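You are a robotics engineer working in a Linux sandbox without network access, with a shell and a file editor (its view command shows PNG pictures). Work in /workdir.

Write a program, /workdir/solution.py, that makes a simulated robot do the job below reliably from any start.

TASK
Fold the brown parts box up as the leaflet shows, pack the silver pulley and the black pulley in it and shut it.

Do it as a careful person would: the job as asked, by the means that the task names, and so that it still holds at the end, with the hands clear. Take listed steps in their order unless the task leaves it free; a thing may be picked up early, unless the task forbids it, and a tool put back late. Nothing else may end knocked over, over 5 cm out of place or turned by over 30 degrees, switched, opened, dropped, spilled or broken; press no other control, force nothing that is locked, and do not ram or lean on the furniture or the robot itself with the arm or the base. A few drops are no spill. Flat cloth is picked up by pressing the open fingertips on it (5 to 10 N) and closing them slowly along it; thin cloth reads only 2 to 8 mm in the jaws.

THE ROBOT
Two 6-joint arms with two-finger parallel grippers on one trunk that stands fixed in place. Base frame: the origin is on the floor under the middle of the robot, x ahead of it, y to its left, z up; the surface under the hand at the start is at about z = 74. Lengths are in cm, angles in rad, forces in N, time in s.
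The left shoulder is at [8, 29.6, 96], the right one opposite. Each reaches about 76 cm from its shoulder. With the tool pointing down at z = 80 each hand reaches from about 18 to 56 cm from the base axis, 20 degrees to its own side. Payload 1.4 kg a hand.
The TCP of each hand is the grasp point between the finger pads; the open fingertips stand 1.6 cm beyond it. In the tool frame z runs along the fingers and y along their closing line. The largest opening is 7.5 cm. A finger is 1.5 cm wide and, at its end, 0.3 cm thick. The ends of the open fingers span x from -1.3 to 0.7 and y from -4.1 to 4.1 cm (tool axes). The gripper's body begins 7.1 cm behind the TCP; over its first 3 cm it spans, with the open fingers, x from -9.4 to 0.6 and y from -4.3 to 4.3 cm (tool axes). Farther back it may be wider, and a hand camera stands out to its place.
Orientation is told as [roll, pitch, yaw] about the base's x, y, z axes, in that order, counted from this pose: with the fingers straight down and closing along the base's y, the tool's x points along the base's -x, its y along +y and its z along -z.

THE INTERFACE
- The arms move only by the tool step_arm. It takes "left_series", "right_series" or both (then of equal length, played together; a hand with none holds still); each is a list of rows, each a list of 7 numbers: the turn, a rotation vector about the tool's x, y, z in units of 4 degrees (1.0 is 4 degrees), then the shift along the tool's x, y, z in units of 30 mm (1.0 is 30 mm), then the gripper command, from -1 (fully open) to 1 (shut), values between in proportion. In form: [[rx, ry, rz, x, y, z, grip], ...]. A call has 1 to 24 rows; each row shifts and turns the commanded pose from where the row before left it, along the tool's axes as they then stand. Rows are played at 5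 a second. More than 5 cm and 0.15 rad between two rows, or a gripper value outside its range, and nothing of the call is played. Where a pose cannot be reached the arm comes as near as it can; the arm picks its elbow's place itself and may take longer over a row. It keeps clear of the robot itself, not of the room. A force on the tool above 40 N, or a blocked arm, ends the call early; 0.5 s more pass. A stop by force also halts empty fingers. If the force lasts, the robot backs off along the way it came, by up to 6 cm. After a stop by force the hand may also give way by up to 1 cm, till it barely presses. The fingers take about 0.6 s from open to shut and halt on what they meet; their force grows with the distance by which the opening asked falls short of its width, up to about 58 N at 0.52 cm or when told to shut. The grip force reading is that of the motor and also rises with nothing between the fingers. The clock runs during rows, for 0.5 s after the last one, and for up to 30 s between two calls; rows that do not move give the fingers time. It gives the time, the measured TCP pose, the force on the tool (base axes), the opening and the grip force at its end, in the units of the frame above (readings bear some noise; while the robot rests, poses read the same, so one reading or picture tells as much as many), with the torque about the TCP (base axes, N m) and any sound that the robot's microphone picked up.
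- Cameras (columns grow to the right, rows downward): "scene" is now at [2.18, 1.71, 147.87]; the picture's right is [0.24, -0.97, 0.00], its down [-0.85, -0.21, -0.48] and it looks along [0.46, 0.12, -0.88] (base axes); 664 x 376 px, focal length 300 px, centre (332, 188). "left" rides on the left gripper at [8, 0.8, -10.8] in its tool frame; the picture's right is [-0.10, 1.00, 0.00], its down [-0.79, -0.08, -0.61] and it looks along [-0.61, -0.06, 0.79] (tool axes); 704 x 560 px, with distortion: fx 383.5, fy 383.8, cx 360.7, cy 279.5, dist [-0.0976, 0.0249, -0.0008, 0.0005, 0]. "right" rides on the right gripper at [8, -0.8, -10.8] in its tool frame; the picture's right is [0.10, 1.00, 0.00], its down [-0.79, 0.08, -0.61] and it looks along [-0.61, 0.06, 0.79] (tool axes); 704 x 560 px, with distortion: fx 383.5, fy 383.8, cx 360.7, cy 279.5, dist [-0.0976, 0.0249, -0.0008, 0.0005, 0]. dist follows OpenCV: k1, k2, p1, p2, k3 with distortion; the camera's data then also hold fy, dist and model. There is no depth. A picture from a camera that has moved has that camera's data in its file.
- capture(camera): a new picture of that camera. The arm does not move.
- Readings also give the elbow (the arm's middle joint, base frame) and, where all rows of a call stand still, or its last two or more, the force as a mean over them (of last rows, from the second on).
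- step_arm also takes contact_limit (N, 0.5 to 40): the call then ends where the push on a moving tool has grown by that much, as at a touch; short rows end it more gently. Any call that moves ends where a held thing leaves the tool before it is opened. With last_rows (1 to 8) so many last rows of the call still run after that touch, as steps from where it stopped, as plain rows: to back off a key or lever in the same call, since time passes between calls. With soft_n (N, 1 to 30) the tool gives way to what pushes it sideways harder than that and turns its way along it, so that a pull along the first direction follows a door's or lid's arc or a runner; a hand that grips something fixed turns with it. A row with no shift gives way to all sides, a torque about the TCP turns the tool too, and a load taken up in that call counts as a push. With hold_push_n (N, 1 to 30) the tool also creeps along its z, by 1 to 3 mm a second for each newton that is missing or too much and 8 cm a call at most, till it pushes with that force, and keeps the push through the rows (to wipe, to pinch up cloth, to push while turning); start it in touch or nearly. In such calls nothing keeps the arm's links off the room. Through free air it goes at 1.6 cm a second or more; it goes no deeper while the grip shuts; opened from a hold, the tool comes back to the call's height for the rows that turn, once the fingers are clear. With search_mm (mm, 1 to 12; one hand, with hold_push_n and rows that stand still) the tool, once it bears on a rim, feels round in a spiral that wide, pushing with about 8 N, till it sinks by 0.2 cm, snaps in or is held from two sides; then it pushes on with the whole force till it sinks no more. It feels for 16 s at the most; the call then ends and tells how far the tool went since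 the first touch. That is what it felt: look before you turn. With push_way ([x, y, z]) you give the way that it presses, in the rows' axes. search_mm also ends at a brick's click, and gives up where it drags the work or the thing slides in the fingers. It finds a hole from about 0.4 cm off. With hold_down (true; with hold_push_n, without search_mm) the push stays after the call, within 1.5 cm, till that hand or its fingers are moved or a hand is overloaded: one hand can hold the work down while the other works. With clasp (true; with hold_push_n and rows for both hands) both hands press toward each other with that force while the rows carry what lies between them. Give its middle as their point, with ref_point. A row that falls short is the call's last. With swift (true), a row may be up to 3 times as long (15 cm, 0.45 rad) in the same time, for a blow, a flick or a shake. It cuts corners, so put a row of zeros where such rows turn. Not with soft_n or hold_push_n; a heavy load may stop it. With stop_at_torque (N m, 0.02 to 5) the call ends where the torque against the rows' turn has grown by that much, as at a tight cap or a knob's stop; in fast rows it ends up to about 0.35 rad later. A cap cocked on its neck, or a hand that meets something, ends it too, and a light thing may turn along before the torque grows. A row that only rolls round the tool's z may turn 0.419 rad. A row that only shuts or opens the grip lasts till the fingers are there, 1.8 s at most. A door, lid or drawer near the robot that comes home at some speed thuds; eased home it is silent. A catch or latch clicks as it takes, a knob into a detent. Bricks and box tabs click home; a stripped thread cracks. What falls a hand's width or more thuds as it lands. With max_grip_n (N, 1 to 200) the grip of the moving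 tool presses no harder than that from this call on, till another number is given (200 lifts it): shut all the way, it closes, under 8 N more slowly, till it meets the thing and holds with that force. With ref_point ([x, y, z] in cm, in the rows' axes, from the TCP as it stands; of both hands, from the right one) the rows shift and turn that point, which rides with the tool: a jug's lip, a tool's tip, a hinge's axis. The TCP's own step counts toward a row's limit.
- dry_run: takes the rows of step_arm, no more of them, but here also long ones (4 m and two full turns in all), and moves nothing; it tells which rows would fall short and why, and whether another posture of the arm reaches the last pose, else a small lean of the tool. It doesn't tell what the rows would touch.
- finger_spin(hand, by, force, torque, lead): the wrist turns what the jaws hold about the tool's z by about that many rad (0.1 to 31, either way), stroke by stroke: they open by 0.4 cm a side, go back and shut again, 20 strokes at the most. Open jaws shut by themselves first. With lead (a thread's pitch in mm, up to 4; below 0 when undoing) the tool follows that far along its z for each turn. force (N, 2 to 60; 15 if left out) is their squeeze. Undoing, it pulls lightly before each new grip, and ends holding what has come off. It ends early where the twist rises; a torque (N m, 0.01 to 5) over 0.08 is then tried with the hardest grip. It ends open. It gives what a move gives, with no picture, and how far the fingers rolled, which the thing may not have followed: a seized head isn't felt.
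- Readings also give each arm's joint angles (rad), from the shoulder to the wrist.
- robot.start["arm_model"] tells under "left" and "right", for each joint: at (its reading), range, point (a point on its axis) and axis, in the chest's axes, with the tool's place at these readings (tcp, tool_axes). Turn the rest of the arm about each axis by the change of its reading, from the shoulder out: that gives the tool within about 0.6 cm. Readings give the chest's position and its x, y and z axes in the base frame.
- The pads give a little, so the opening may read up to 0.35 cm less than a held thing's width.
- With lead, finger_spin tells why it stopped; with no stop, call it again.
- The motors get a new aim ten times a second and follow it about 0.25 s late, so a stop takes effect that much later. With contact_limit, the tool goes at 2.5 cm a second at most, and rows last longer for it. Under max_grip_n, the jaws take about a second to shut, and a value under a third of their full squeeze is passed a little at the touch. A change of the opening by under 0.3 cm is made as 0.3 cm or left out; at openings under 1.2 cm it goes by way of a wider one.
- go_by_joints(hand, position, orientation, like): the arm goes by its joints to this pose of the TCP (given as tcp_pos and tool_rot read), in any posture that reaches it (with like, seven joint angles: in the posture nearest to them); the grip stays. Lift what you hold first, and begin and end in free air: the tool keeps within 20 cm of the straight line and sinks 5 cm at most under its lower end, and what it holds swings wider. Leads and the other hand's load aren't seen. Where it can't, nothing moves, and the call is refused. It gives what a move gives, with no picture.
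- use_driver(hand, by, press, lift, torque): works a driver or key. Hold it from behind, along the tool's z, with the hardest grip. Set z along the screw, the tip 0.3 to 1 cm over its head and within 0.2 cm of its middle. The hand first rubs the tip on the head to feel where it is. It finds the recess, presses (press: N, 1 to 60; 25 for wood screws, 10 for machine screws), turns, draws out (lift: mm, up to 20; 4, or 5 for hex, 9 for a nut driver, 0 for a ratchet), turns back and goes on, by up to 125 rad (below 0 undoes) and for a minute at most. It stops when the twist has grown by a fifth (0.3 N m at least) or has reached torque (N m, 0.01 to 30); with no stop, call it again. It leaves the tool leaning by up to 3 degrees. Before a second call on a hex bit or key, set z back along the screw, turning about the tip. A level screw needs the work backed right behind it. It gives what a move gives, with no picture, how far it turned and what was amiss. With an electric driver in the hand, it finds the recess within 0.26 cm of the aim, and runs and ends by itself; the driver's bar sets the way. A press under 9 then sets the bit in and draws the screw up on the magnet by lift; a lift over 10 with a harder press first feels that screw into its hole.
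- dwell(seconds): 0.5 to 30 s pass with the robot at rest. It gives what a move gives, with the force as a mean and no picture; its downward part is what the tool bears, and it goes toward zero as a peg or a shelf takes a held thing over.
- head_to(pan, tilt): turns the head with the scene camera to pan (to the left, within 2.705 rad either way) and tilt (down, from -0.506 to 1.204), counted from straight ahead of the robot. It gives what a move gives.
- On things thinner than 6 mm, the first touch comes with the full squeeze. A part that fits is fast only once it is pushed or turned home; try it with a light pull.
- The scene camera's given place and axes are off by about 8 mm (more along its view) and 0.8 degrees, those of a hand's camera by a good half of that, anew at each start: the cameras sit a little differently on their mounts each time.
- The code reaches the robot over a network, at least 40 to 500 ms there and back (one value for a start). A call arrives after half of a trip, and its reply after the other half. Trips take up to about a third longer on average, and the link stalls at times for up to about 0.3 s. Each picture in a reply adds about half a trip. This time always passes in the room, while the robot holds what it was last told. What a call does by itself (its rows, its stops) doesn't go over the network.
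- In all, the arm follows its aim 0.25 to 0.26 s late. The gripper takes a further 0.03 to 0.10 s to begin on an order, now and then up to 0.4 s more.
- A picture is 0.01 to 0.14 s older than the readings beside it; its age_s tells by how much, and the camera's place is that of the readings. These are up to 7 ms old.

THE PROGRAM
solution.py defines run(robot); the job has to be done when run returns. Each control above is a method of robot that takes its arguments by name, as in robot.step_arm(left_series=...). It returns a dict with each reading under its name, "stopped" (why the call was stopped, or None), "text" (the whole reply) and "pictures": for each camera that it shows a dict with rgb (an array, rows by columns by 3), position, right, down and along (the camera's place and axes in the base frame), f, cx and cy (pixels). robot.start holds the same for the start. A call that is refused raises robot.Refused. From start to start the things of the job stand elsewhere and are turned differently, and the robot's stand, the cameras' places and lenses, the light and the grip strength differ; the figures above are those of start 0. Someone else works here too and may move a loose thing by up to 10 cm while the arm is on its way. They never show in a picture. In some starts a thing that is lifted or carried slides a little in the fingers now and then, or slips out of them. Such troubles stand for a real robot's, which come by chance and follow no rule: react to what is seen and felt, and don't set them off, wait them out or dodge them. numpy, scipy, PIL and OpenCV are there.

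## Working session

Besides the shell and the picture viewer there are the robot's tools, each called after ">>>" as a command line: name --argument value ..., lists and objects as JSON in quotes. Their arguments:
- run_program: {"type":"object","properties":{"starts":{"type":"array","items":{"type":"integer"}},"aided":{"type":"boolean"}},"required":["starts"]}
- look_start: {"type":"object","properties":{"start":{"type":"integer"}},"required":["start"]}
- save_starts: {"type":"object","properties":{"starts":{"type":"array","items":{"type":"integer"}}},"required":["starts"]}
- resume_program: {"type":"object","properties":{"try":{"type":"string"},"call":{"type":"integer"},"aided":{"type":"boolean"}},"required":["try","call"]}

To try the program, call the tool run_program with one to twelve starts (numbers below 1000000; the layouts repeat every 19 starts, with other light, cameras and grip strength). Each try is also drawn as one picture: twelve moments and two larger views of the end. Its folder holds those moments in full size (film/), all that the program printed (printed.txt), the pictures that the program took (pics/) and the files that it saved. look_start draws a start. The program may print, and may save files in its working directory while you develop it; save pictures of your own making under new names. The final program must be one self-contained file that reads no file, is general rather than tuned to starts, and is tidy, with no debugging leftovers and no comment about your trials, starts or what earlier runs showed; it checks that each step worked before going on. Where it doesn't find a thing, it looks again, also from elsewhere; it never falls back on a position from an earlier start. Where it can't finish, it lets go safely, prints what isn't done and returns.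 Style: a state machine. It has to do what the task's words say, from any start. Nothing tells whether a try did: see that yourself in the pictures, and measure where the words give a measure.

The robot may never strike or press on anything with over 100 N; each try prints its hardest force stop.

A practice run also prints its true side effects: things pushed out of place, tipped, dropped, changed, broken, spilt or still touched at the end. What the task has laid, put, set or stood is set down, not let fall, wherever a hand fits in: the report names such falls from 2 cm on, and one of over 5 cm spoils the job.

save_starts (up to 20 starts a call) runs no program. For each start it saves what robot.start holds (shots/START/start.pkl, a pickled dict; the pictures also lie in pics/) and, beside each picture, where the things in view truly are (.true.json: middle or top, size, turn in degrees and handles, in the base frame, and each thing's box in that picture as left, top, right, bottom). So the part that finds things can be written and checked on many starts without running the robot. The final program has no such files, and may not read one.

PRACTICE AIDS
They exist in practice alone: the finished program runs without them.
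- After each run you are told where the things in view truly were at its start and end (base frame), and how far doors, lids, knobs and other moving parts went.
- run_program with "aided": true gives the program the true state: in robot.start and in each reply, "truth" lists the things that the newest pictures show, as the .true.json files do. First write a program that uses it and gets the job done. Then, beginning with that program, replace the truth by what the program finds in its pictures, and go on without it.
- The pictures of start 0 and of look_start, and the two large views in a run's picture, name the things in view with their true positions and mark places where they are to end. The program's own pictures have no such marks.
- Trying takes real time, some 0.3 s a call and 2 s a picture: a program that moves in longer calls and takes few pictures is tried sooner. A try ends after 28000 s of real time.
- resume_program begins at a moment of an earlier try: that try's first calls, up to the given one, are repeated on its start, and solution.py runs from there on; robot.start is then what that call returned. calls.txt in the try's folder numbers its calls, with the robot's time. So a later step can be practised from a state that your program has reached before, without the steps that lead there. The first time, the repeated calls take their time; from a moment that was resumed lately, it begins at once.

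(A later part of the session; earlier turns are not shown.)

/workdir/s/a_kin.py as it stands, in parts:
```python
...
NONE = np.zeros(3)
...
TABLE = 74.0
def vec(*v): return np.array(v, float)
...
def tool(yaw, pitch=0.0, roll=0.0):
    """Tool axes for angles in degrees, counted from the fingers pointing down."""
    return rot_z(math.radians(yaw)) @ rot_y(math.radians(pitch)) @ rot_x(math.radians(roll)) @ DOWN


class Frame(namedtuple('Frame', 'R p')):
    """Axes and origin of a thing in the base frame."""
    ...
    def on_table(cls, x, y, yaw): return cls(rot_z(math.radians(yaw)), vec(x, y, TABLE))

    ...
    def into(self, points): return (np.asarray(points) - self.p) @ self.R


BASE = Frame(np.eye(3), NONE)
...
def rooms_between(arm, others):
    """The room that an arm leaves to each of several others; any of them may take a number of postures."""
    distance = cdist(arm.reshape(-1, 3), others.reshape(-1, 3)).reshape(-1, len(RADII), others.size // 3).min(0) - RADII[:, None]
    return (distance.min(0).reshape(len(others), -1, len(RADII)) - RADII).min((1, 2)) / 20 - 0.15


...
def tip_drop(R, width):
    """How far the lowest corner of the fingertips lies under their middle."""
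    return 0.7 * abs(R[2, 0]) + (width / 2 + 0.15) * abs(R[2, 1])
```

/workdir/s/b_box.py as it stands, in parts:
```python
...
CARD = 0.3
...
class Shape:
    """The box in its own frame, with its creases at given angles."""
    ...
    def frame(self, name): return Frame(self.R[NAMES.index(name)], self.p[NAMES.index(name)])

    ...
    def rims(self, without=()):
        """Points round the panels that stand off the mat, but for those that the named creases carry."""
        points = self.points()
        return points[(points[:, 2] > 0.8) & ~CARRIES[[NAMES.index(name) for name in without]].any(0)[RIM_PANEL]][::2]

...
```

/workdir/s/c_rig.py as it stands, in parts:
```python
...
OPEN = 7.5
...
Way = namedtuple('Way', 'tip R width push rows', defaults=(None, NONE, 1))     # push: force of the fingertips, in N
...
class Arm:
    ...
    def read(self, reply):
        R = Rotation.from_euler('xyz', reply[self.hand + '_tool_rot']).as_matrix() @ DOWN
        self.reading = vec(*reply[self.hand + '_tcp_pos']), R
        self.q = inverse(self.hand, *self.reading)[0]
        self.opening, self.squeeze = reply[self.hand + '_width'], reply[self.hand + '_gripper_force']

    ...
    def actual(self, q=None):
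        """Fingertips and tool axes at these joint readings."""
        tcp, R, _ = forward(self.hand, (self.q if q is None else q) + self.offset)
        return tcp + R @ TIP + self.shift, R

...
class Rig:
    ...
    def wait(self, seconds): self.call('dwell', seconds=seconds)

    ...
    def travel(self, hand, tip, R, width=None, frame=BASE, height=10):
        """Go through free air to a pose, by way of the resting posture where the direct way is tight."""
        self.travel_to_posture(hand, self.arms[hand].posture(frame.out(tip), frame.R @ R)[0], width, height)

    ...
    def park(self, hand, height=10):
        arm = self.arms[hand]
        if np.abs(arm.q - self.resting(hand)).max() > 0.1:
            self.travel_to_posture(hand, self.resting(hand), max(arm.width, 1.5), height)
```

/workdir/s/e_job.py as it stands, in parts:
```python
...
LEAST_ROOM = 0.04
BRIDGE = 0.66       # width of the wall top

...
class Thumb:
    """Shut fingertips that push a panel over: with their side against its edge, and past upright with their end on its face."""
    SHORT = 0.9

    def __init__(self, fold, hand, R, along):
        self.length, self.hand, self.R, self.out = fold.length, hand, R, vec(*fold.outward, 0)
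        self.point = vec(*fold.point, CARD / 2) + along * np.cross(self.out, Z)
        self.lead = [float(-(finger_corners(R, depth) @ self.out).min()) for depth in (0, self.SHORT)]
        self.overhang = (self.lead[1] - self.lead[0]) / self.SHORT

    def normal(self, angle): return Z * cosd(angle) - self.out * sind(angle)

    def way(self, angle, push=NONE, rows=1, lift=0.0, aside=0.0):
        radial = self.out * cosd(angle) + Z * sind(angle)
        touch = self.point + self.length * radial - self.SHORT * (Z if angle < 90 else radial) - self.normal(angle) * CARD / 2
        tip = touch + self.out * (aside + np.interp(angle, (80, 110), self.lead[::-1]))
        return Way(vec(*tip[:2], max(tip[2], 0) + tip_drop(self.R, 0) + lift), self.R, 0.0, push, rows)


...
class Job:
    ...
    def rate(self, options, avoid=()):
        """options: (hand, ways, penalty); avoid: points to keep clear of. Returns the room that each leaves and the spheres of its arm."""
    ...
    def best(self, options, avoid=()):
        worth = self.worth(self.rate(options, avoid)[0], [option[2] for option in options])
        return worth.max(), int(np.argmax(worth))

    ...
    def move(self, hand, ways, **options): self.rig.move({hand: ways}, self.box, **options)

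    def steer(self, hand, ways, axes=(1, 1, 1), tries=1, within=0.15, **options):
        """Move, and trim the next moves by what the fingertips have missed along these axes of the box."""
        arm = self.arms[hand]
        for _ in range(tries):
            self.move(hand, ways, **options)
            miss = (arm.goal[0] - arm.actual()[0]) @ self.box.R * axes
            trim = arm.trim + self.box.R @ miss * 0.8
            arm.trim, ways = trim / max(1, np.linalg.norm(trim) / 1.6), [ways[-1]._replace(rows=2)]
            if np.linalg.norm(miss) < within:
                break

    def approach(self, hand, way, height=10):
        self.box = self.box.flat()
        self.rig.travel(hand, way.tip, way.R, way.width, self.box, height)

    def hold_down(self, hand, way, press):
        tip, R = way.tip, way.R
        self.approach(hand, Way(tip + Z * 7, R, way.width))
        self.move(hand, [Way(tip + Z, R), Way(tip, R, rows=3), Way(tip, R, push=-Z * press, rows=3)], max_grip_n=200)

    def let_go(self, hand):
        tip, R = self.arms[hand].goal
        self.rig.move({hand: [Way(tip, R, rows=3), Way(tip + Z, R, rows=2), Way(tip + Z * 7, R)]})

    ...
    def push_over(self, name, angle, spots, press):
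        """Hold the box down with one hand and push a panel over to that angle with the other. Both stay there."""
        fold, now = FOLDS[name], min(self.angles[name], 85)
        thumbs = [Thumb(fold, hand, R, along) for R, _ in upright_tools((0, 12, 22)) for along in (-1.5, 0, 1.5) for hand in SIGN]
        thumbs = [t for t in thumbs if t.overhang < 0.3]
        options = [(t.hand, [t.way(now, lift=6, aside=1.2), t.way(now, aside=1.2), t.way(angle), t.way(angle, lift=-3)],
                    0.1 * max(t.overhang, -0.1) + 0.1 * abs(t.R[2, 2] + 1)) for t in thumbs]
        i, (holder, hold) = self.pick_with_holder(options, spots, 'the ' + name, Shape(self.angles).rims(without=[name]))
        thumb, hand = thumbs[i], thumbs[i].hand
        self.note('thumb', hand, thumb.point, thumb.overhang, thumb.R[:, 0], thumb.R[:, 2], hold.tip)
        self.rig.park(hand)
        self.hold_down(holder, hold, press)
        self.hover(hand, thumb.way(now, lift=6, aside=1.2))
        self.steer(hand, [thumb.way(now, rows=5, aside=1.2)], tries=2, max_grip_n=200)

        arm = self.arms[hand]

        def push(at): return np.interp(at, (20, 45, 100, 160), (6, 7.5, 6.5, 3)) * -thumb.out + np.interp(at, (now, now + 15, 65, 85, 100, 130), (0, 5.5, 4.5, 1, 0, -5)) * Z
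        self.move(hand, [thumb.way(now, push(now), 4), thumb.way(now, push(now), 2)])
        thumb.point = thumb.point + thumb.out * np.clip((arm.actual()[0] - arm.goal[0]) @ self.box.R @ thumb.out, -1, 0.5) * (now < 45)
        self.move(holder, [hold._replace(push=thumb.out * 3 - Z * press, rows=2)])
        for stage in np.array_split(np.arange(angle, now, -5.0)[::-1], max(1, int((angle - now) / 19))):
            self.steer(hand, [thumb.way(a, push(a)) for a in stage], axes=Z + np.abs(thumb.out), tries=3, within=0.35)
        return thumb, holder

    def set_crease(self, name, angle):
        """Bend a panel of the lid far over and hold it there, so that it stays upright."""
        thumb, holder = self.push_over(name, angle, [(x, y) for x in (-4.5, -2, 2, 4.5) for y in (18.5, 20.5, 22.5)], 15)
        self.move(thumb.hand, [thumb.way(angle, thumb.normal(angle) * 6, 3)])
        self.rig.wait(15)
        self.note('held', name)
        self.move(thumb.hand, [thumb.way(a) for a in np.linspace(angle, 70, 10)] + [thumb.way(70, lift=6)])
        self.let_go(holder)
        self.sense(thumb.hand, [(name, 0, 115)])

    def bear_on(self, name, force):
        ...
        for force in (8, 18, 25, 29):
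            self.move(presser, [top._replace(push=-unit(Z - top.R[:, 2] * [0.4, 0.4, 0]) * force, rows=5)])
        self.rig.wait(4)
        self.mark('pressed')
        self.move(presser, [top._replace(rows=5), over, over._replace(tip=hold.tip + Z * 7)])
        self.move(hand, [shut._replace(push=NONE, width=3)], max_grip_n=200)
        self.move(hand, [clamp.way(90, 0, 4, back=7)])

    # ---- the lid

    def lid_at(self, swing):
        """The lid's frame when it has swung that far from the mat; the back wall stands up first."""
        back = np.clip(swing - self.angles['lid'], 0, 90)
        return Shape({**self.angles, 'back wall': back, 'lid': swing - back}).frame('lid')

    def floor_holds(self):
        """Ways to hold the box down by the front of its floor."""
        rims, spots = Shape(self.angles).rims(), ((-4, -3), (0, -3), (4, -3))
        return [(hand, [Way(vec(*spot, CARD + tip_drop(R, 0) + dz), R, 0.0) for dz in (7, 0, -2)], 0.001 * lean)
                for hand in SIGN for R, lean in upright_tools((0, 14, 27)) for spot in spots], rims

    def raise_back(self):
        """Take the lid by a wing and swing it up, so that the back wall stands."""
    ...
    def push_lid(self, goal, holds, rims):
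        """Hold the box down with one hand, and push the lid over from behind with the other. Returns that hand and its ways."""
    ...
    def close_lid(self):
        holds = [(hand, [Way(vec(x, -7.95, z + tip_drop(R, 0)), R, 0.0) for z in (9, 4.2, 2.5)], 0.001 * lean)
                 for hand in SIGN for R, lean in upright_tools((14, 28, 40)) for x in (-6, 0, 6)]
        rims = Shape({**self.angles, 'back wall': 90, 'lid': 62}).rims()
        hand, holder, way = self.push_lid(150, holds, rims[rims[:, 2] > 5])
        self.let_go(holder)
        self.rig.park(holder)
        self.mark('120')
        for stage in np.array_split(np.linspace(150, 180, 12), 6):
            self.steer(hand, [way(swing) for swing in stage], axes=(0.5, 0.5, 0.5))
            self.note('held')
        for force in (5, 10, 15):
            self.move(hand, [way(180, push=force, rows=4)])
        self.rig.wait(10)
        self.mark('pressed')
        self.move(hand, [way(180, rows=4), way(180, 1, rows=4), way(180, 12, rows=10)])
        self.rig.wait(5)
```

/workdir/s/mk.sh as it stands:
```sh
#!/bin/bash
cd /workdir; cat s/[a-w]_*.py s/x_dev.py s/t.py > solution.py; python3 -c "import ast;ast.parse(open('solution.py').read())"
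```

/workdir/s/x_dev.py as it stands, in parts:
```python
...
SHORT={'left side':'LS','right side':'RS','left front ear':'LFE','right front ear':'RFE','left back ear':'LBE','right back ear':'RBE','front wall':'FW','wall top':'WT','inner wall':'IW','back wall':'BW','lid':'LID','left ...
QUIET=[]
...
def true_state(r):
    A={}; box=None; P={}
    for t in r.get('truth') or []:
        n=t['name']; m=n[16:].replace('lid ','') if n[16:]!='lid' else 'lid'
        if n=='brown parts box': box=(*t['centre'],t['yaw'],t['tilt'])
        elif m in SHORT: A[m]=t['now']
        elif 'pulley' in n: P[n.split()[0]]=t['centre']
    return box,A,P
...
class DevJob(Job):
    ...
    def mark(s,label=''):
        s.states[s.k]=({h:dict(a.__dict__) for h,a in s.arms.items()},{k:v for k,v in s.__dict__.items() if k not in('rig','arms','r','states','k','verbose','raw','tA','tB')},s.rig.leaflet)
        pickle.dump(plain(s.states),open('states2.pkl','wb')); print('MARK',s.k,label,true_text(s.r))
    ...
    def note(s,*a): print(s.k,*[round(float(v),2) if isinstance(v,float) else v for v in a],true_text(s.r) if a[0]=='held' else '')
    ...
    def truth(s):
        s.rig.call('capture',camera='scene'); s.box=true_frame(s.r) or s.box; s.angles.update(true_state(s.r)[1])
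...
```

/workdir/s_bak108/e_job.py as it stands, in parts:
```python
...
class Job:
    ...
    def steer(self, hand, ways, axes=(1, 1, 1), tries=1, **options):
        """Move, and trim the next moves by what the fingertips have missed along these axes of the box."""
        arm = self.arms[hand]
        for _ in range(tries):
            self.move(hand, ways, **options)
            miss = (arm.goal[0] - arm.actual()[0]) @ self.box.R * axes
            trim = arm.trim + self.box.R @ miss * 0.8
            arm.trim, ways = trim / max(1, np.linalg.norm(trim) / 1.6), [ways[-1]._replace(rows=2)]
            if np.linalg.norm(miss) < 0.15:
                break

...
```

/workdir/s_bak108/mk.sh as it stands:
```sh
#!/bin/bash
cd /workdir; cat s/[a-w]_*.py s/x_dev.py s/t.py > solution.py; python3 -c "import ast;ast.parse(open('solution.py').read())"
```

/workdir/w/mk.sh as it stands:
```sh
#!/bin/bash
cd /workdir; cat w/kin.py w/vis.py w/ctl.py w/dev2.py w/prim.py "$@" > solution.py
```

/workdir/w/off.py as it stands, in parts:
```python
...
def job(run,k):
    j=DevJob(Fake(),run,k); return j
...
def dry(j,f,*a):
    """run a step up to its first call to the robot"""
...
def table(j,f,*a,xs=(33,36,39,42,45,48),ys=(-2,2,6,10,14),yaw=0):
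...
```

```bash
cd /workdir; python3 - <<'E'
s=open('s/e_job.py').read()
s=s.replace("    SHORT = 0.9\n","    SHORT = 1.1\n")
s=s.replace("""        self.steer(hand, [thumb.way(now, rows=5, aside=1.2)], tries=2, max_grip_n=200)

        arm = self.arms[hand]
""","""        self.touch_off(hand, thumb.way(now, aside=1.2))
        self.steer(hand, [thumb.way(now, rows=4, aside=0.8)], tries=2)
        arm = self.arms[hand]
""")
s=s.replace("self.move(hand, [thumb.way(now, push(now), 4), thumb.way(now, push(now), 2)])","self.move(hand, [thumb.way(now, rows=3), thumb.way(now, push(now) * (1 if now < 45 else 0.5), 4)])")
s=s.replace("self.move(holder, [hold._replace(push=thumb.out * 3 - Z * press, rows=2)])","self.rig.move({holder: [Way(*self.arms[holder].goal, push=self.box.R @ thumb.out * 3 - Z * press, rows=2)]})")
s=s.replace("""    def hold_down(self""","""    def touch_off(self, hand, way, level=0.0):
        \"\"\"Feel for the surface under a way, and correct the height of the box by it.\"\"\"
        tip = vec(*way.tip[:2], level + tip_drop(way.R, way.width))
        self.steer(hand, [way._replace(tip=tip + Z * 1.2, rows=5)], max_grip_n=200)
        self.move(hand, [way._replace(tip=tip, push=-Z * 6, rows=rows) for rows in (5, 2)])
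        self.box = Frame(self.box.R, self.box.p + Z * np.clip(self.box.into(self.arms[hand].actual()[0])[2] - tip[2], -1, 1))
        self.note('touch', self.box.into(self.arms[hand].actual()[0])[2] - tip[2], self.box.p[2] - TABLE)
        self.move(hand, [way._replace(tip=tip + Z * 0.5, rows=3)])

    def hold_down(self""")
s=s.replace("""Way(tip + Z, R, rows=2), Way(tip + Z * 7, R)]})""","""Way(tip - R[:, 2], R, rows=2), Way(tip - R[:, 2] * 8, R)]})""")
a=s.index("        holds = [(hand, [Way(vec(x, -7.95")
b=s.index("        self.let_go(holder)\n        self.rig.park(holder)\n        self.mark('120')")
s=s[:a]+"""        holds, rims = self.floor_holds()[0], Shape({**self.angles, 'back wall': 90, 'lid': 48}).rims()
        hand, holder, way = self.push_lid(135, holds, rims)
"""+s[b:]
s=s.replace("np.linspace(150, 180, 12), 6)","np.linspace(135, 180, 16), 8)")
s=s.replace("((-4, -3), (0, -3), (4, -3))","((-5, -4), (0, -4), (5, -4), (0, -3))")
s=s.replace("[Way(vec(*spot, CARD + tip_drop(R, 0) + dz), R, 0.0) for dz in (7, 0, -2)]","[Way(vec(*spot, CARD + tip_drop(R, 0)) + off, R, 0.0) for off in (-8 * R[:, 2], NONE, -2 * Z)]")
s=s.replace("self.approach(hand, Way(tip + Z * 7, R, way.width))\n        self.move(hand, [Way(tip + Z, R),","self.approach(hand, Way(tip - R[:, 2] * 8, R, way.width))\n        self.steer(hand, [Way(tip - R[:, 2] * 5, R)])\n        self.move(hand, [Way(tip - R[:, 2], R),")
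s=s.replace("""    # ---- the lid
""","""    # ---- the pulleys

    def take(self, hand, name):
        \"\"\"Pick a pulley up by its rim.\"\"\"
        place, arm = vec(*self.pulleys[name], TABLE + GRIP_HEIGHT), self.arms[hand]
        tools = [tool(yaw) for yaw in range(-120, 121, 15)]
        room = np.minimum(*[self.rig.room(hand, place + Z * dz, np.array(tools))[0] for dz in (0, 9)])
        R = tools[np.argmax(room)]
        self.rig.travel(hand, place + Z * 9, R, OPEN)
        box, self.box = self.box, BASE
        self.steer(hand, [Way(place + Z * 3.5, R, OPEN, rows=4)], tries=2)
        self.steer(hand, [Way(place, R, OPEN, rows=5)], tries=2)
        self.move(hand, [Way(place, R, 0.0, rows=6), Way(place, R, 0.0, rows=3)], max_grip_n=30)
        self.note('gripped', arm.opening, arm.squeeze)
        self.move(hand, [Way(place + Z * 9, R, rows=7)])
        self.box = box

    def put(self, hand, spot, level):
        \"\"\"Set the pulley that a hand holds down at a spot of the box's frame.\"\"\"
        place, arm = vec(*spot, level + GRIP_HEIGHT), self.arms[hand]
        wide, tools = arm.opening + 1.4, [tool(yaw) for yaw in range(0, 360, 15)]
        R = tools[self.best([(hand, [Way(place + Z * dz, R, wide) for dz in (9, 0)], 0) for R in tools], Shape(self.angles).rims())[1]]
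        self.approach(hand, Way(place + Z * 9, R))
        self.steer(hand, [Way(place + Z * 5, R, rows=3)], tries=2)
        self.steer(hand, [Way(place + Z * 0.8, R, rows=5)])
        self.move(hand, [Way(place, R, push=-Z * 5, rows=5), Way(place, R, push=-Z * 2, rows=3)])
        arm.width = arm.opening
        self.move(hand, [Way(place, R, wide, rows=4), Way(place + Z * 9, R, rows=6)], max_grip_n=200)

    # ---- the lid
""")
s=s.replace("BRIDGE = 0.66 ","GRIP_HEIGHT = 0.6   # of the fingertips over the underside of a pulley\nBRIDGE = 0.66 ")
open('s/e_job.py','w').write(s)
E
cat > s/t.py <<'E'
def run(robot):
    j=DevJob(robot,'117',731); QUIET[:]='LBE','RBE','LFE','RFE','FW','WT','IW','LS','RS'
    j.set_crease('left wing',165); j.mark('lw')
    j.raise_back(); j.mark('bw'); j.truth()
    j.pulleys={'silver':(51.8,-10.0),'black':(29.3,-18.9)}
    j.rig.park('left')
    for n,spot in (('silver',(4,2.5)),('black',(-4,2.5))):
        j.take('right',n); j.put('right',spot,CARD); j.truth(); print(true_state(j.r)[2]); j.mark(n)
    j.close_lid(); j.truth(); j.mark('closed')
E
sh s/mk.sh; cd w; cat > e.py <<'E'
from off import *
j=job('117',777); dry(j,'close_lid');  dry(j,'raise_back'); j.note=lambda *a:None
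table(j,'close_lid',ys=(2,8))
E
python3 e.py
```

```text
777 relocate the lid -inf [38.52  2.33 -5.18] -inf 
SETBACK the hands do not reach the lid
  3.6s
777 relocate the lid -inf [37.  8.  0.] 0.16 
777 worth the lid 0.18 
777 raise ('left', 'right', 18.5, 8) right [-5.   -4.    0.57] [ 0.32  0.32 -0.89] 
  2.3s
close_lid () yaw 0
2 [-inf -inf -inf -inf -inf -inf]
8 [-inf -inf -inf -inf -inf -inf]
```

```bash
cd /workdir; python3 - <<'E'
s=open('s/e_job.py').read()
s=s.replace("'back wall': 90, 'lid': 48}).rims()\n        hand, holder, way = self.push_lid(135,","'back wall': 90, 'lid': 30}).rims()\n        hand, holder, way = self.push_lid(118,")
s=s.replace("np.linspace(135, 180, 16), 8)","np.linspace(118, 180, 18), 9)")
open('s/e_job.py','w').write(s)
E
sh s/mk.sh; cd w; cat > e.py <<'E'
from off import *
j=job('117',777); dry(j,'close_lid'); j.note=lambda *a:None
table(j,'close_lid',ys=(2,8));table(j,'raise_back',ys=(2,8))
E
python3 e.py
```

```text
777 worth the lid 0.18 
777 close ('left', -30, 55, -3) right [ 0.   -3.    0.37] [ 0.    0.45 -0.89] 
  0.3s
close_lid () yaw 0
2 [0.18 0.18 0.18 0.19 0.19 0.18]
8 [0.18 0.18 0.18 0.18 0.16 0.15]
raise_back () yaw 0
2 [-inf  0.1 -inf -inf -inf -inf]
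8 [-0.18  0.1   0.14  0.02  -inf  -inf]
```

```bash
cd /workdir/w; cat > e.py <<'E'
from off import *
j=job('117',777); j.angles.update({'back wall':0,'lid':0,'left wing':98})
def bp(a,b,av=(),av2=()):
    r,s=j.rate(a); r2,s2=j.rate(b,av2); print(r.round(2)[:6], (r2>0.04).sum(), end=' ')
    for i in np.nonzero(r>0)[0]:
        ok=np.nonzero((r2>0.04)&np.array([o[0]!=a[i][0] for o in b]))[0]
        if len(ok): g=rooms_between(s[i],s2[ok]); print(i,g.max().round(2),end='; ')
    print(); raise Stop
j.best_pair=bp
for x,y in product((34,38,42,46),(2,8,12)):
    j.box=Frame.on_table(x,y,0); print(x,y,end=' ')
    try: j.raise_back()
    except Stop: pass
E
python3 e.py
```

```text
34 2 [0.32 0.32 0.32 0.38 0.34 0.3 ] 615 0 0.26; 1 0.28; 2 0.31; 3 0.33; 4 0.37; 5 0.39; 
34 8 [0.32 0.32 0.31 0.5  0.46 0.41] 586 0 0.29; 1 0.32; 2 0.35; 3 0.33; 4 0.37; 5 0.39; 
34 12 [0.32 0.32 0.27 0.46 0.41 0.37] 553 0 0.29; 1 0.34; 2 0.37; 3 0.33; 4 0.37; 5 0.39; 
38 2 [0.42 0.38 0.33 0.28 0.24 0.2 ] 623 0 0.25; 1 0.27; 2 0.3; 3 0.33; 4 0.37; 5 0.42; 
38 8 [0.41 0.36 0.31 0.42 0.38 0.33] 595 0 0.28; 1 0.31; 2 0.34; 3 0.33; 4 0.37; 5 0.39; 
38 12 [0.38 0.33 0.28 0.45 0.42 0.37] 558 0 0.29; 1 0.33; 2 0.37; 3 0.33; 4 0.37; 5 0.39; 
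42 2 [0.37 0.33 0.28 0.11 0.06 0.02] 548 0 0.24; 1 0.26; 2 0.29; 3 0.42; 4 0.45; 5 0.49; 
42 8 [0.38 0.34 0.29 0.3  0.26 0.21] 519 0 0.27; 1 0.3; 2 0.33; 3 0.42; 4 0.45; 5 0.49; 
42 12 [0.36 0.32 0.27 0.38 0.34 0.29] 498 0 0.29; 1 0.33; 2 0.36; 3 0.42; 4 0.45; 5 0.48; 
46 2 [ 0.3   0.26  0.21 -0.19 -0.21 -0.23] 439 0 0.23; 1 0.26; 2 0.29; 
46 8 [ 0.34  0.3   0.25  0.08  0.03 -0.04] 425 0 0.27; 1 0.3; 2 0.34; 3 0.33; 4 0.37; 
46 12 [0.32 0.28 0.23 0.22 0.17 0.12] 401 0 0.17; 1 0.2; 2 0.24; 3 0.33; 4 0.37; 5 0.39; 
```

>>> resume_program --try "117_start6" --call 731 --aided true

```text
start 6: the program ran to its end; ended at 2130 s after 110 calls; force stops 0; side effects: pk box lid is still touched; picture: runs/119_start6/film.png
truly, at the start (base frame, cm): brown parts box middle [34.8, 3.3, 74.1], turned -19.0 degrees; silver pulley middle [51.8, -10.0, 75.3], turned 134.0 degrees; brown parts box inside top [34.9, 3.5, 74.3], turned -19.0 degrees; black pulley middle [29.3, -18.9, 75.3], turned 109.0 degrees; brown parts box left back ear middle [27.6, 16.4, 74.1], turned to 0.0 degrees (shut 90.0, open 0.0); brown parts box back wall middle [38.1, 12.9, 74.1], turned to -0.0 degrees (shut 90.0, open 0.0); brown parts box left side middle [24.3, 6.9, 74.1], turned to 0.0 degrees (shut 90.0, open 0.0); brown parts box left lid wing middle [31.7, 25.5, 74.1], turned to 0.0 degrees (shut 90.0, open 0.0); brown parts box lid middle [41.2, 22.0, 74.1], turned to 0.0 degrees (shut 90.0, open 0.0); brown parts box inner wall middle [30.1, -10.5, 74.1], turned to 0.0 degrees (shut 90.0, open 0.0); brown parts box right back ear middle [48.6, 9.3, 74.1], turned to 0.0 degrees (shut 90.0, open 0.0); brown parts box left front ear middle [21.0, -2.8, 74.1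], turned to 0.0 degrees (shut 90.0, open 0.0); brown parts box wall top middle [30.8, -8.4, 74.1], turned to 0.0 degrees (shut 90.0, open 0.0); brown parts box front wall middle [31.6, -6.3, 74.1], turned to -0.0 degrees (shut 90.0, open 0.0); brown parts box right side middle [45.3, -0.3, 74.1], turned to 0.0 degrees (shut 90.0, open 0.0); brown parts box right lid wing middle [50.9, 19.0, 74.1], turned to 0.0 degrees (shut 90.0, open 0.0)
truly, at the end (base frame, cm): brown parts box middle [38.9, 1.2, 74.1], turned -3.0 degrees; silver pulley middle [42.7, 3.3, 75.6], turned -5.0 degrees; black pulley middle [27.6, -10.1, 75.3], turned 110.0 degrees; brown parts box lid flap middle [38.8, -0.6, 87.8], turned to 99.7 degrees (shut 90.0, open 0.0); brown parts box lid middle [39.2, 5.5, 83.4], turned to 63.2 degrees (shut 90.0, open 0.0); brown parts box left lid wing middle [29.0, 5.8, 83.5], turned to 5.2 degrees (shut 90.0, open 0.0); brown parts box right lid wing middle [47.6, 3.8, 82.6], turned to 98.5 degrees (shut 90.0, open 0.0); brown parts box left side middle [29.7, 1.7, 76.1], turned to 88.8 degrees (shut 90.0, open 0.0); brown parts box wall top middle [38.5, -6.6, 78.1], turned to 80.7 degrees (shut 90.0, open 0.0); brown parts box left back ear middle [32.4, 9.4, 76.1], turned to 88.3 degrees (shut 90.0, open 0.0); brown parts box inner wall middle [38.5, -6.3, 76.2], turned to 98.1 degrees (shut 90.0, open 0.0); brown parts box back wall middle [39.4, 10.0, 76.0], turned to 69.6 degrees (shut 90.0, open 0.0); brown parts box right side middle [48.0, 0.7, 76.1], turned to 91.8 degrees (shut 90.0, open 0.0); brown parts box right back ear middle [46.2, 8.7, 76.0], turned to 89.1 degrees (shut 90.0, open 0.0); brown parts box right front ear middle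 [45.2, -7.0, 76.0], turned to 89.5 degrees (shut 90.0, open 0.0); leaflet middle [71.7, 10.3, 87.3], turned -97.0 degrees
truly, parts that move: brown parts box left back ear turns from 90 (shut) to 0 (open) degrees: 0 at the start, 0 to 113.2 on the way, 88.3 at the end; brown parts box back wall turns from 90 (shut) to 0 (open) degrees: -0 at the start, -0 to 91.8 on the way, 69.6 at the end; brown parts box left side turns from 90 (shut) to 0 (open) degrees: 0 at the start, 0 to 91.9 on the way, 88.8 at the end; brown parts box left lid wing turns from 90 (shut) to 0 (open) degrees: 0 at the start, -18.5 to 99.6 on the way, 5.2 at the end; brown parts box lid turns from 90 (shut) to 0 (open) degrees: 0 at the start, -1.7 to 89.2 on the way, 63.2 at the end; brown parts box inner wall turns from 90 (shut) to 0 (open) degrees: 0 at the start, 0 to 98.1 on the way, 98.1 at the end; brown parts box right back ear turns from 90 (shut) to 0 (open) degrees: 0 at the start, 0 to 113 on the way, 89.1 at the end; brown parts box left front ear turns from 90 (shut) to 0 (open) degrees: 0 at the start, 0 to 0 on the way, 0 at the end
.0 [ 1. -0. -0.] [ 0.    0.37 -0.93] [ 2.   22.5   0.63] 
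  see 738 right [-0.16  0.08  0.16] 197/0.45 201/0.41 BAD RW 95 true 101 BAD RS 87 true 92
740 touch -0.0 -0.02 
759 held left wing LW=57 RW=101 FL=100 B(38.8,2.6,74.2,-6.0,0)
  see 763 right [-0.27  0.18  0.16] 211/0.44 282/0.36 LW=69 BAD RW 94 true 101 BAD RS 86 true 92
MARK 763 lw LW=69 RW=101 FL=100 B(38.8,2.6,74.2,-6.0,0)
763 worth the lid 0.19 
763 raise ('left', 'right', 18.5, 8) right [-5.   -4.    0.57] [ 0.32  0.32 -0.89] 
773 held BW=9 LID=-2 LW=69 RW=98 FL=100 B(38.7,2.8,74.2,-4.0,0)
774 held BW=16 LID=3 LW=69 RW=97 FL=100 B(38.7,2.7,74.8,-5.0,4)
775 held BW=35 LID=3 LW=69 RW=97 FL=100 B(38.9,2.4,75.1,-6.0,7)
776 held BW=57 LID=3 LW=69 RW=96 FL=100 B(39.1,2.1,75.0,-8.0,5)
777 held BW=59 LID=2 LW=69 RW=95 FL=100 B(39.1,1.9,74.9,-8.0,4)
  see 781 None [0.11 0.16 0.  ] 415/0.28 BW=24 LID=0
MARK 781 bw BW=24 LW=69 RW=98 FL=100 B(38.8,2.3,74.1,-6.0,0)
790 gripped 5.31 28.9 
{'silver': [42.6, 4.2, 75.6], 'black': [29.3, -18.9, 75.3]}
MARK 799 silver BW=24 LW=69 RW=98 FL=100 B(38.8,2.3,74.1,-6.0,0)
804 gripped 0.0 33.0 
{'silver': [42.6, 4.3, 75.6], 'black': [27.6, -10.1, 75.3]}
MARK 812 black BW=24 LW=69 RW=98 FL=100 B(38.8,2.4,74.1,-6.0,0)
812 worth the lid 0.18 
812 close ('left', -30, 55, -3) right [ 0.   -3.    0.37] [ 0.    0.45 -0.89] 
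818 held BW=34 LW=69 RW=98 FL=100 B(38.8,2.4,74.1,-6.0,0)
819 held BW=47 LID=4 LW=69 RW=98 FL=100 B(38.8,2.4,74.1,-6.0,0)
820 held BW=61 LID=7 LW=69 RW=98 FL=100 B(38.8,2.4,74.1,-6.0,0)
821 held BW=78 LID=9 LW=69 RW=98 FL=100 B(38.8,2.4,74.1,-6.0,0)
822 held BW=91 LID=10 LW=69 RW=98 FL=100 B(38.8,2.4,74.1,-6.0,0)
823 held BW=91 LID=24 LW=69 RW=98 FL=100 B(38.8,2.4,74.1,-6.0,0)
MARK 825 120 BW=91 LID=24 LW=69 RW=98 FL=100 B(38.8,2.3,74.1,-6.0,0)
826 held BW=91 LID=29 LW=69 RW=98 FL=100 B(38.8,2.3,74.1,-6.0,0)
827 held BW=91 LID=37 LW=69 RW=98 FL=100 B(38.8,2.3,74.1,-6.0,0)
828 held BW=91 LID=44 LW=69 RW=98 FL=100 B(38.8,2.3,74.1,-6.0,0)
829 held BW=91 LID=46 LW=69 RW=98 FL=100 B(38.8,2.3,74.1,-6.0,0)
830 held BW=91 LID=46 LW=64 RW=98 FL=100 B(39.0,1.1,74.1,-3.0,0)
831 held BW=92 LID=49 LW=51 RW=98 FL=100 B(39.0,1.1,74.1,-3.0,0)
832 held BW=92 LID=78 RW=98 FL=100 B(38.9,1.2,74.1,-3.0,0)
833 held BW=91 LID=83 LW=-6 RW=98 FL=100 B(38.9,1.2,74.1,-3.0,0)
834 held BW=91 LID=87 LW=-14 RW=98 FL=100 B(38.9,1.2,74.1,-3.0,0)
MARK 838 pressed BW=91 LID=89 LW=-18 RW=98 FL=100 B(38.9,1.2,74.1,-3.0,0)
MARK 841 closed BW=70 LID=63 LW=5 RW=98 FL=100 B(38.9,1.2,74.1,-3.0,0)
```

```bash
cd /workdir; cat > s/t.py <<'E'
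def run(robot):
    j=DevJob(robot,'117',731); QUIET[:]='LBE','RBE','LFE','RFE','FW','WT','IW','LS','RS','FL','RW'
    j.verbose=2
    st=j.steer; n=[0]
    def steer(*a,**k):
        st(*a,**k); n[0]+=1
        if n[0]==5: raise SystemExit
    j.steer=steer
    try: j.set_crease('left wing',165)
    except SystemExit: pass
E
sh s/mk.sh
```

```text
(no output)
```

>>> resume_program --try "117_start6" --call 731 --aided true

```text
start 6: the program ran to its end; ended at 1910 s after 20 calls; force stops 0; side effects: pk box lid is still touched; pk box left dust is still touched; picture: runs/120_start6/film.png
truly, at the start (base frame, cm): brown parts box middle [34.8, 3.3, 74.1], turned -19.0 degrees; silver pulley middle [51.8, -10.0, 75.3], turned 134.0 degrees; brown parts box inside top [34.9, 3.5, 74.3], turned -19.0 degrees; black pulley middle [29.3, -18.9, 75.3], turned 109.0 degrees; brown parts box left back ear middle [27.6, 16.4, 74.1], turned to 0.0 degrees (shut 90.0, open 0.0); brown parts box back wall middle [38.1, 12.9, 74.1], turned to -0.0 degrees (shut 90.0, open 0.0); brown parts box left side middle [24.3, 6.9, 74.1], turned to 0.0 degrees (shut 90.0, open 0.0); brown parts box left lid wing middle [31.7, 25.5, 74.1], turned to 0.0 degrees (shut 90.0, open 0.0); brown parts box lid middle [41.2, 22.0, 74.1], turned to 0.0 degrees (shut 90.0, open 0.0); brown parts box inner wall middle [30.1, -10.5, 74.1], turned to 0.0 degrees (shut 90.0, open 0.0); brown parts box right back ear middle [48.6, 9.3, 74.1], turned to 0.0 degrees (shut 90.0, open 0.0); brown parts box left front ear middle [21.0, -2.8, 74.1], turned to 0.0 degrees (shut 90.0, open 0.0); brown parts box wall top middle [30.8, -8.4, 74.1], turned to 0.0 degrees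 (shut 90.0, open 0.0); brown parts box front wall middle [31.6, -6.3, 74.1], turned to -0.0 degrees (shut 90.0, open 0.0); brown parts box right side middle [45.3, -0.3, 74.1], turned to 0.0 degrees (shut 90.0, open 0.0); brown parts box right lid wing middle [50.9, 19.0, 74.1], turned to 0.0 degrees (shut 90.0, open 0.0)
truly, at the end (base frame, cm): brown parts box middle [38.8, 2.6, 74.2], turned -6.0 degrees; silver pulley middle [51.8, -10.0, 75.3], turned 133.0 degrees; brown parts box left lid wing middle [32.1, 23.4, 75.6], turned to 86.7 degrees (shut 90.0, open 0.0); brown parts box lid flap middle [41.6, 29.6, 75.7], turned to 99.8 degrees (shut 90.0, open 0.0); brown parts box lid middle [40.8, 22.3, 74.1], turned to 0.0 degrees (shut 90.0, open 0.0); brown parts box right lid wing middle [49.2, 21.7, 75.6], turned to 101.4 degrees (shut 90.0, open 0.0); brown parts box left back ear middle [32.8, 11.2, 76.0], turned to 87.4 degrees (shut 90.0, open 0.0); brown parts box back wall middle [39.9, 12.7, 74.1], turned to -0.0 degrees (shut 90.0, open 0.0); brown parts box right back ear middle [46.4, 9.6, 76.0], turned to 93.3 degrees (shut 90.0, open 0.0); brown parts box left side middle [29.8, 3.5, 76.1], turned to 91.9 degrees (shut 90.0, open 0.0); brown parts box right side middle [47.9, 1.7, 76.1], turned to 91.9 degrees (shut 90.0, open 0.0); leaflet middle [71.7, 10.3, 87.3], turned -97.0 degrees
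truly, parts that move: brown parts box left back ear turns from 90 (shut) to 0 (open) degrees: 0 at the start, 0 to 87.4 on the way, 87.4 at the end; brown parts box back wall turns from 90 (shut) to 0 (open) degrees: -0 at the start, -0 to -0 on the way, -0 at the end; brown parts box left side turns from 90 (shut) to 0 (open) degrees: 0 at the start, 0 to 91.9 on the way, 91.9 at the end; brown parts box left lid wing turns from 90 (shut) to 0 (open) degrees: 0 at the start, 0 to 100.5 on the way, 86.7 at the end; brown parts box lid turns from 90 (shut) to 0 (open) degrees: 0 at the start, 0 to 0 on the way, 0 at the end; brown parts box inner wall turns from 90 (shut) to 0 (open) degrees: 0 at the start, 0 to 96.5 on the way, 96.5 at the end; brown parts box right back ear turns from 90 (shut) to 0 (open) degrees: 0 at the start, 0 to 93.3 on the way, 93.3 at the end; brown parts box left front ear turns from 90 (shut) to 0 (open) degrees: 0 at the start, 0 to 0 on the way, 0 at the end
731 relocate the left wing 0.01 [ 38.79   2.63 -13.8 ] 0.03 
731 worth the left wing 0.01 
731 thumb right [-8.68 19.3   0.15] 0.0 [ 1. -0. -0.] [ 0.    0.37 -0.93] [ 2.   22.5   0.63] 
  see 738 right [-0.21  0.13  0.15] 198/0.47 199/0.42 BAD FL 95 true 100 BAD RW 95 true 101 BAD RS 88 true 92
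  739 r to [-11.    19.3    1.26] err [0.32 0.23 0.51] [ 0.5  0.1 -0.1] w0.0/0.0 g44.9 F [ 0. -0.  0.] LW=87 B(38.8,2.6,74.2,-6.0,0)
  740 r to [-11.    19.3    0.06] err [-0.31 -0.76 -0.06] [-1.5  0.5 -0.2] w0.0/0.0 g44.5 F [-1. -0.  8.] LW=87 B(38.8,2.6,74.2,-6.0,0)
740 touch -0.0 0.09 
  741 r to [-11.    19.3    0.56] err [-0.26 -0.6  -0.27] [-1.1  0.1 -0.2] w0.0/0.0 g44.3 F [-1. -6.  1.] LW=87 B(38.8,2.6,74.2,-6.0,0)
  742 r to [-10.6   19.3    2.22] err [-0.3  -0.3  -1.07] [-0.8  0.1 -0.2] w0.0/0.0 g44.8 F [-0. -1. -1.] LW=87 B(38.8,2.6,74.2,-6.0,0)
  743 r to [-10.6   19.3    2.22] err [-0.04  0.03 -0.11] [-0.7  0.1 -0.1] w0.0/0.0 g44.7 F [-1. -0.  1.] LW=87 B(38.8,2.6,74.2,-6.0,0)
  744 r to [-9.8  19.3   2.22] err [ 1.1  -0.03  0.52] [-0.2 -1.7 -1. ] w0.0/0.0 g44.5 F [-2.  1. -1.] LW=100 B(38.8,2.6,74.2,-6.0,0)
  746 r to [-9.   19.3   2.22] err [ 4.63 -0.29  1.7 ] [ 0.9 -6.5 -5. ] w0.0/0.0 g44.3 F [-1. -2.  1.] LW=87 B(38.8,2.6,74.2,-6.0,0)
  747 r to [-9.   19.3   2.22] err [ 3.37 -0.46  0.73] [ 0.3 -6.2 -4.9] w0.0/0.0 g44.6 F [ 1.  0. -2.] LW=87 B(38.8,2.6,74.2,-6.0,0)
  748 r to [-9.   19.3   2.22] err [ 3.32 -0.51  0.64] [ 0.3 -6.2 -4.9] w0.0/0.0 g44.1 F [0. 2. 0.] LW=87 B(38.8,2.6,74.2,-6.0,0)
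  749 r to [-8.33 19.3   1.96] err [ 2.29 -1.3  -0.24] [-1.4 -4.9 -4.6] w0.0/0.0 g44.1 F [-2. -6.  3.] LW=87 B(38.8,2.6,74.2,-6.0,0)
  750 r to [-8.33 19.3   1.96] err [ 2.1  -1.24 -0.17] [-1.2 -5.  -4.4] w0.0/0.0 g44.1 F [ 1. -0.  3.] LW=87 B(38.8,2.6,74.2,-6.0,0)
  751 r to [-8.33 19.3   1.96] err [ 2.07 -1.24 -0.17] [-1.3 -5.  -4.4] w0.0/0.0 g44.4 F [ 1. -1.  2.] LW=87 B(38.8,2.6,74.2,-6.0,0)
```

```bash
cd /workdir; grep -n "l to\|thumb" runs/111_start6/printed.txt | head -12 | cut -c1-150; python3 - <<'E'
s=open('s/e_job.py').read()
a=s.index("        self.touch_off(hand, thumb.way(now, aside=1.2))")
b=s.index("        return thumb, holder")
s=s[:a]+'''        self.touch_off(hand, thumb.way(now, aside=1.2))
        self.move(hand, [thumb.way(now, rows=4, aside=0.8)])
        arm, arc = self.arms[hand], np.arange(now, 181)

        def push(at):
            inward = np.interp(at, (20, 45, 80, 130, 170), (6, 6, 3.5, 3, 0)) * (now < 45 or min(1, (at - now) / 25))
            return -thumb.out * inward + Z * np.interp(at, (10, 30, 60, 80, 100, 140), (3, 4, 3, 0, 0, -4)) * min(1, (at - now) / 15)
        self.move(hand, [thumb.way(now, push(now), 4), thumb.way(now, push(now), 2)])
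        thumb.point = thumb.point + thumb.out * np.clip((arm.actual()[0] - arm.goal[0]) @ self.box.R @ thumb.out, -1, 0.5) * (now < 45)
        self.rig.move({holder: [Way(*self.arms[holder].goal, push=self.box.R @ thumb.out * 3 - Z * press, rows=2)]})
        track, arm.trim = np.array([thumb.way(at).tip for at in arc]), NONE
        for _ in range(30):
            at = arc[np.argmin(np.linalg.norm((track - self.box.into(arm.actual()[0])) * (Z + np.abs(thumb.out)), axis=1))]
            if at > angle - 8:
                break
            ahead = min(at + 16, angle)
            self.steer(hand, [thumb.way(ahead, push(ahead), 2)], axes=0.8 * (Z + np.abs(thumb.out)), most=4)
'''+s[b:]
s=s.replace("tries=1, within=0.15, **options):","tries=1, most=1.6, **options):").replace("np.linalg.norm(trim) / 1.6)","np.linalg.norm(trim) / most)").replace("if np.linalg.norm(miss) < within:","if np.linalg.norm(miss) < 0.15:")
s=s.replace("touch = self.point + self.length * radial - self.SHORT * (Z if angle < 90 else radial) - self.normal(angle) * CARD / 2",
"short = np.interp(angle, (30, 80, 110, 150), (self.SHORT, 1.5, 1.5, 1.2))\n        touch = self.point + self.length * radial - short * (Z if angle < 90 else radial) - self.normal(angle) * CARD / 2")
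s=s.replace("""        self.move(thumb.hand, [thumb.way(angle, thumb.normal(angle) * 6, 3)])
        self.rig.wait(15)
        self.note('held', name)
        self.move(thumb.hand, [thumb.way(a) for a in np.linspace(angle, 70, 10)] + [thumb.way(70, lift=6)])""","""        self.move(thumb.hand, [thumb.way(angle, -Z * 7, 3)])
        self.rig.wait(15)
        self.note('held', name)
        self.arms[thumb.hand].trim = NONE
        self.move(thumb.hand, [thumb.way(a) for a in np.linspace(angle, 70, 10)] + [thumb.way(70, lift=6)])""")
open('s/e_job.py','w').write(s)
E
cat > s/t.py <<'E'
def run(robot):
    j=DevJob(robot,'117',731); QUIET[:]='LBE','RBE','LFE','RFE','FW','WT','IW','LS','RS','FL','RW'
    j.verbose=2
    j.set_crease('left wing',165); j.mark('lw')
E
sh s/mk.sh
```

```text
5:665 thumb left [ 8.68 22.3   0.15] 0.0 [-1.  0.  0.] [-0.   -0.37 -0.93] [-2.   18.5   0.63] 
7:  672 l to [13.54 22.3   0.37] err [-0.   -0.03  0.21] [ 0.1 -0.3  0.1] w0.0/0.0 g44.2 F [ 0. -0. -0.] RW=22 B(36.3,2.2,74.2,2.0,0)
8:  673 l to [13.54 22.3   0.37] err [ 0.02 -0.06  0.09] [ 0.1 -0.3  0.1] w0.0/0.0 g44.8 F [0. 1. 0.] RW=22 B(36.3,2.2,74.2,2.0,0)
9:  674 l to [12.34 22.3   0.37] err [-0.59 -0.07  0.01] [-0.1  1.6 -0. ] w0.0/0.0 g44.7 F [8. 0. 1.] RW=26 B(36.3,2.2,74.2,2.0,0)
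10:  676 l to [11.3  22.3   1.21] err [-0.28 -0.17  0.25] [-0.5  0.9  0.3] w0.0/0.0 g44.8 F [ 8.  1. -2.] RW=50 B(36.3,2.2,74.2,2.0,0)
11:  677 l to [11.3  22.3   1.21] err [-0.33 -0.18  0.27] [-0.5  1.   0.3] w0.0/0.0 g44.2 F [ 4.  2. -2.] RW=51 B(36.3,2.2,74.2,2.0,0)
12:  678 l to [11.3  22.3   1.21] err [-0.31 -0.18  0.24] [-0.5  1.5  0.3] w0.0/0.0 g44.8 F [ 3.  1. -2.] RW=51 B(36.3,2.2,74.2,2.0,0)
13:  679 l to [10.49 22.3   1.95] err [ 0.23 -0.13 -0.22] [-0.5  1.2  0.3] w0.0/0.0 g44.7 F [ 9.  1. -1.] RW=57 B(36.3,2.2,74.2,2.0,0)
14:  680 l to [ 9.49 22.3   2.37] err [-0.48 -0.12 -0.14] [-0.4  2.4  0.2] w0.0/0.0 g43.9 F [7. 1. 1.] RW=91 B(36.3,2.2,74.2,2.0,0)
15:  681 l to [ 9.49 22.3   2.37] err [-0.48 -0.12 -0.16] [-0.3  2.8  0.1] w0.0/0.0 g45.2 F [2. 1. 1.] RW=91 B(36.3,2.2,74.2,2.0,0)
16:  682 l to [ 9.49 22.3   2.37] err [-0.44 -0.13 -0.16] [-0.4  3.7  0.1] w0.0/0.0 g44.2 F [ 3.  1. -0.] RW=90 B(36.3,2.2,74.2,2.0,0)
17:  683 l to [ 8.55 22.3   2.44] err [ 0.34 -0.13 -0.32] [-0.3  2.7  0.1] w0.0/0.0 g44.4 F [7. 1. 2.] RW=94 B(36.3,2.2,74.2,2.0,0)
```

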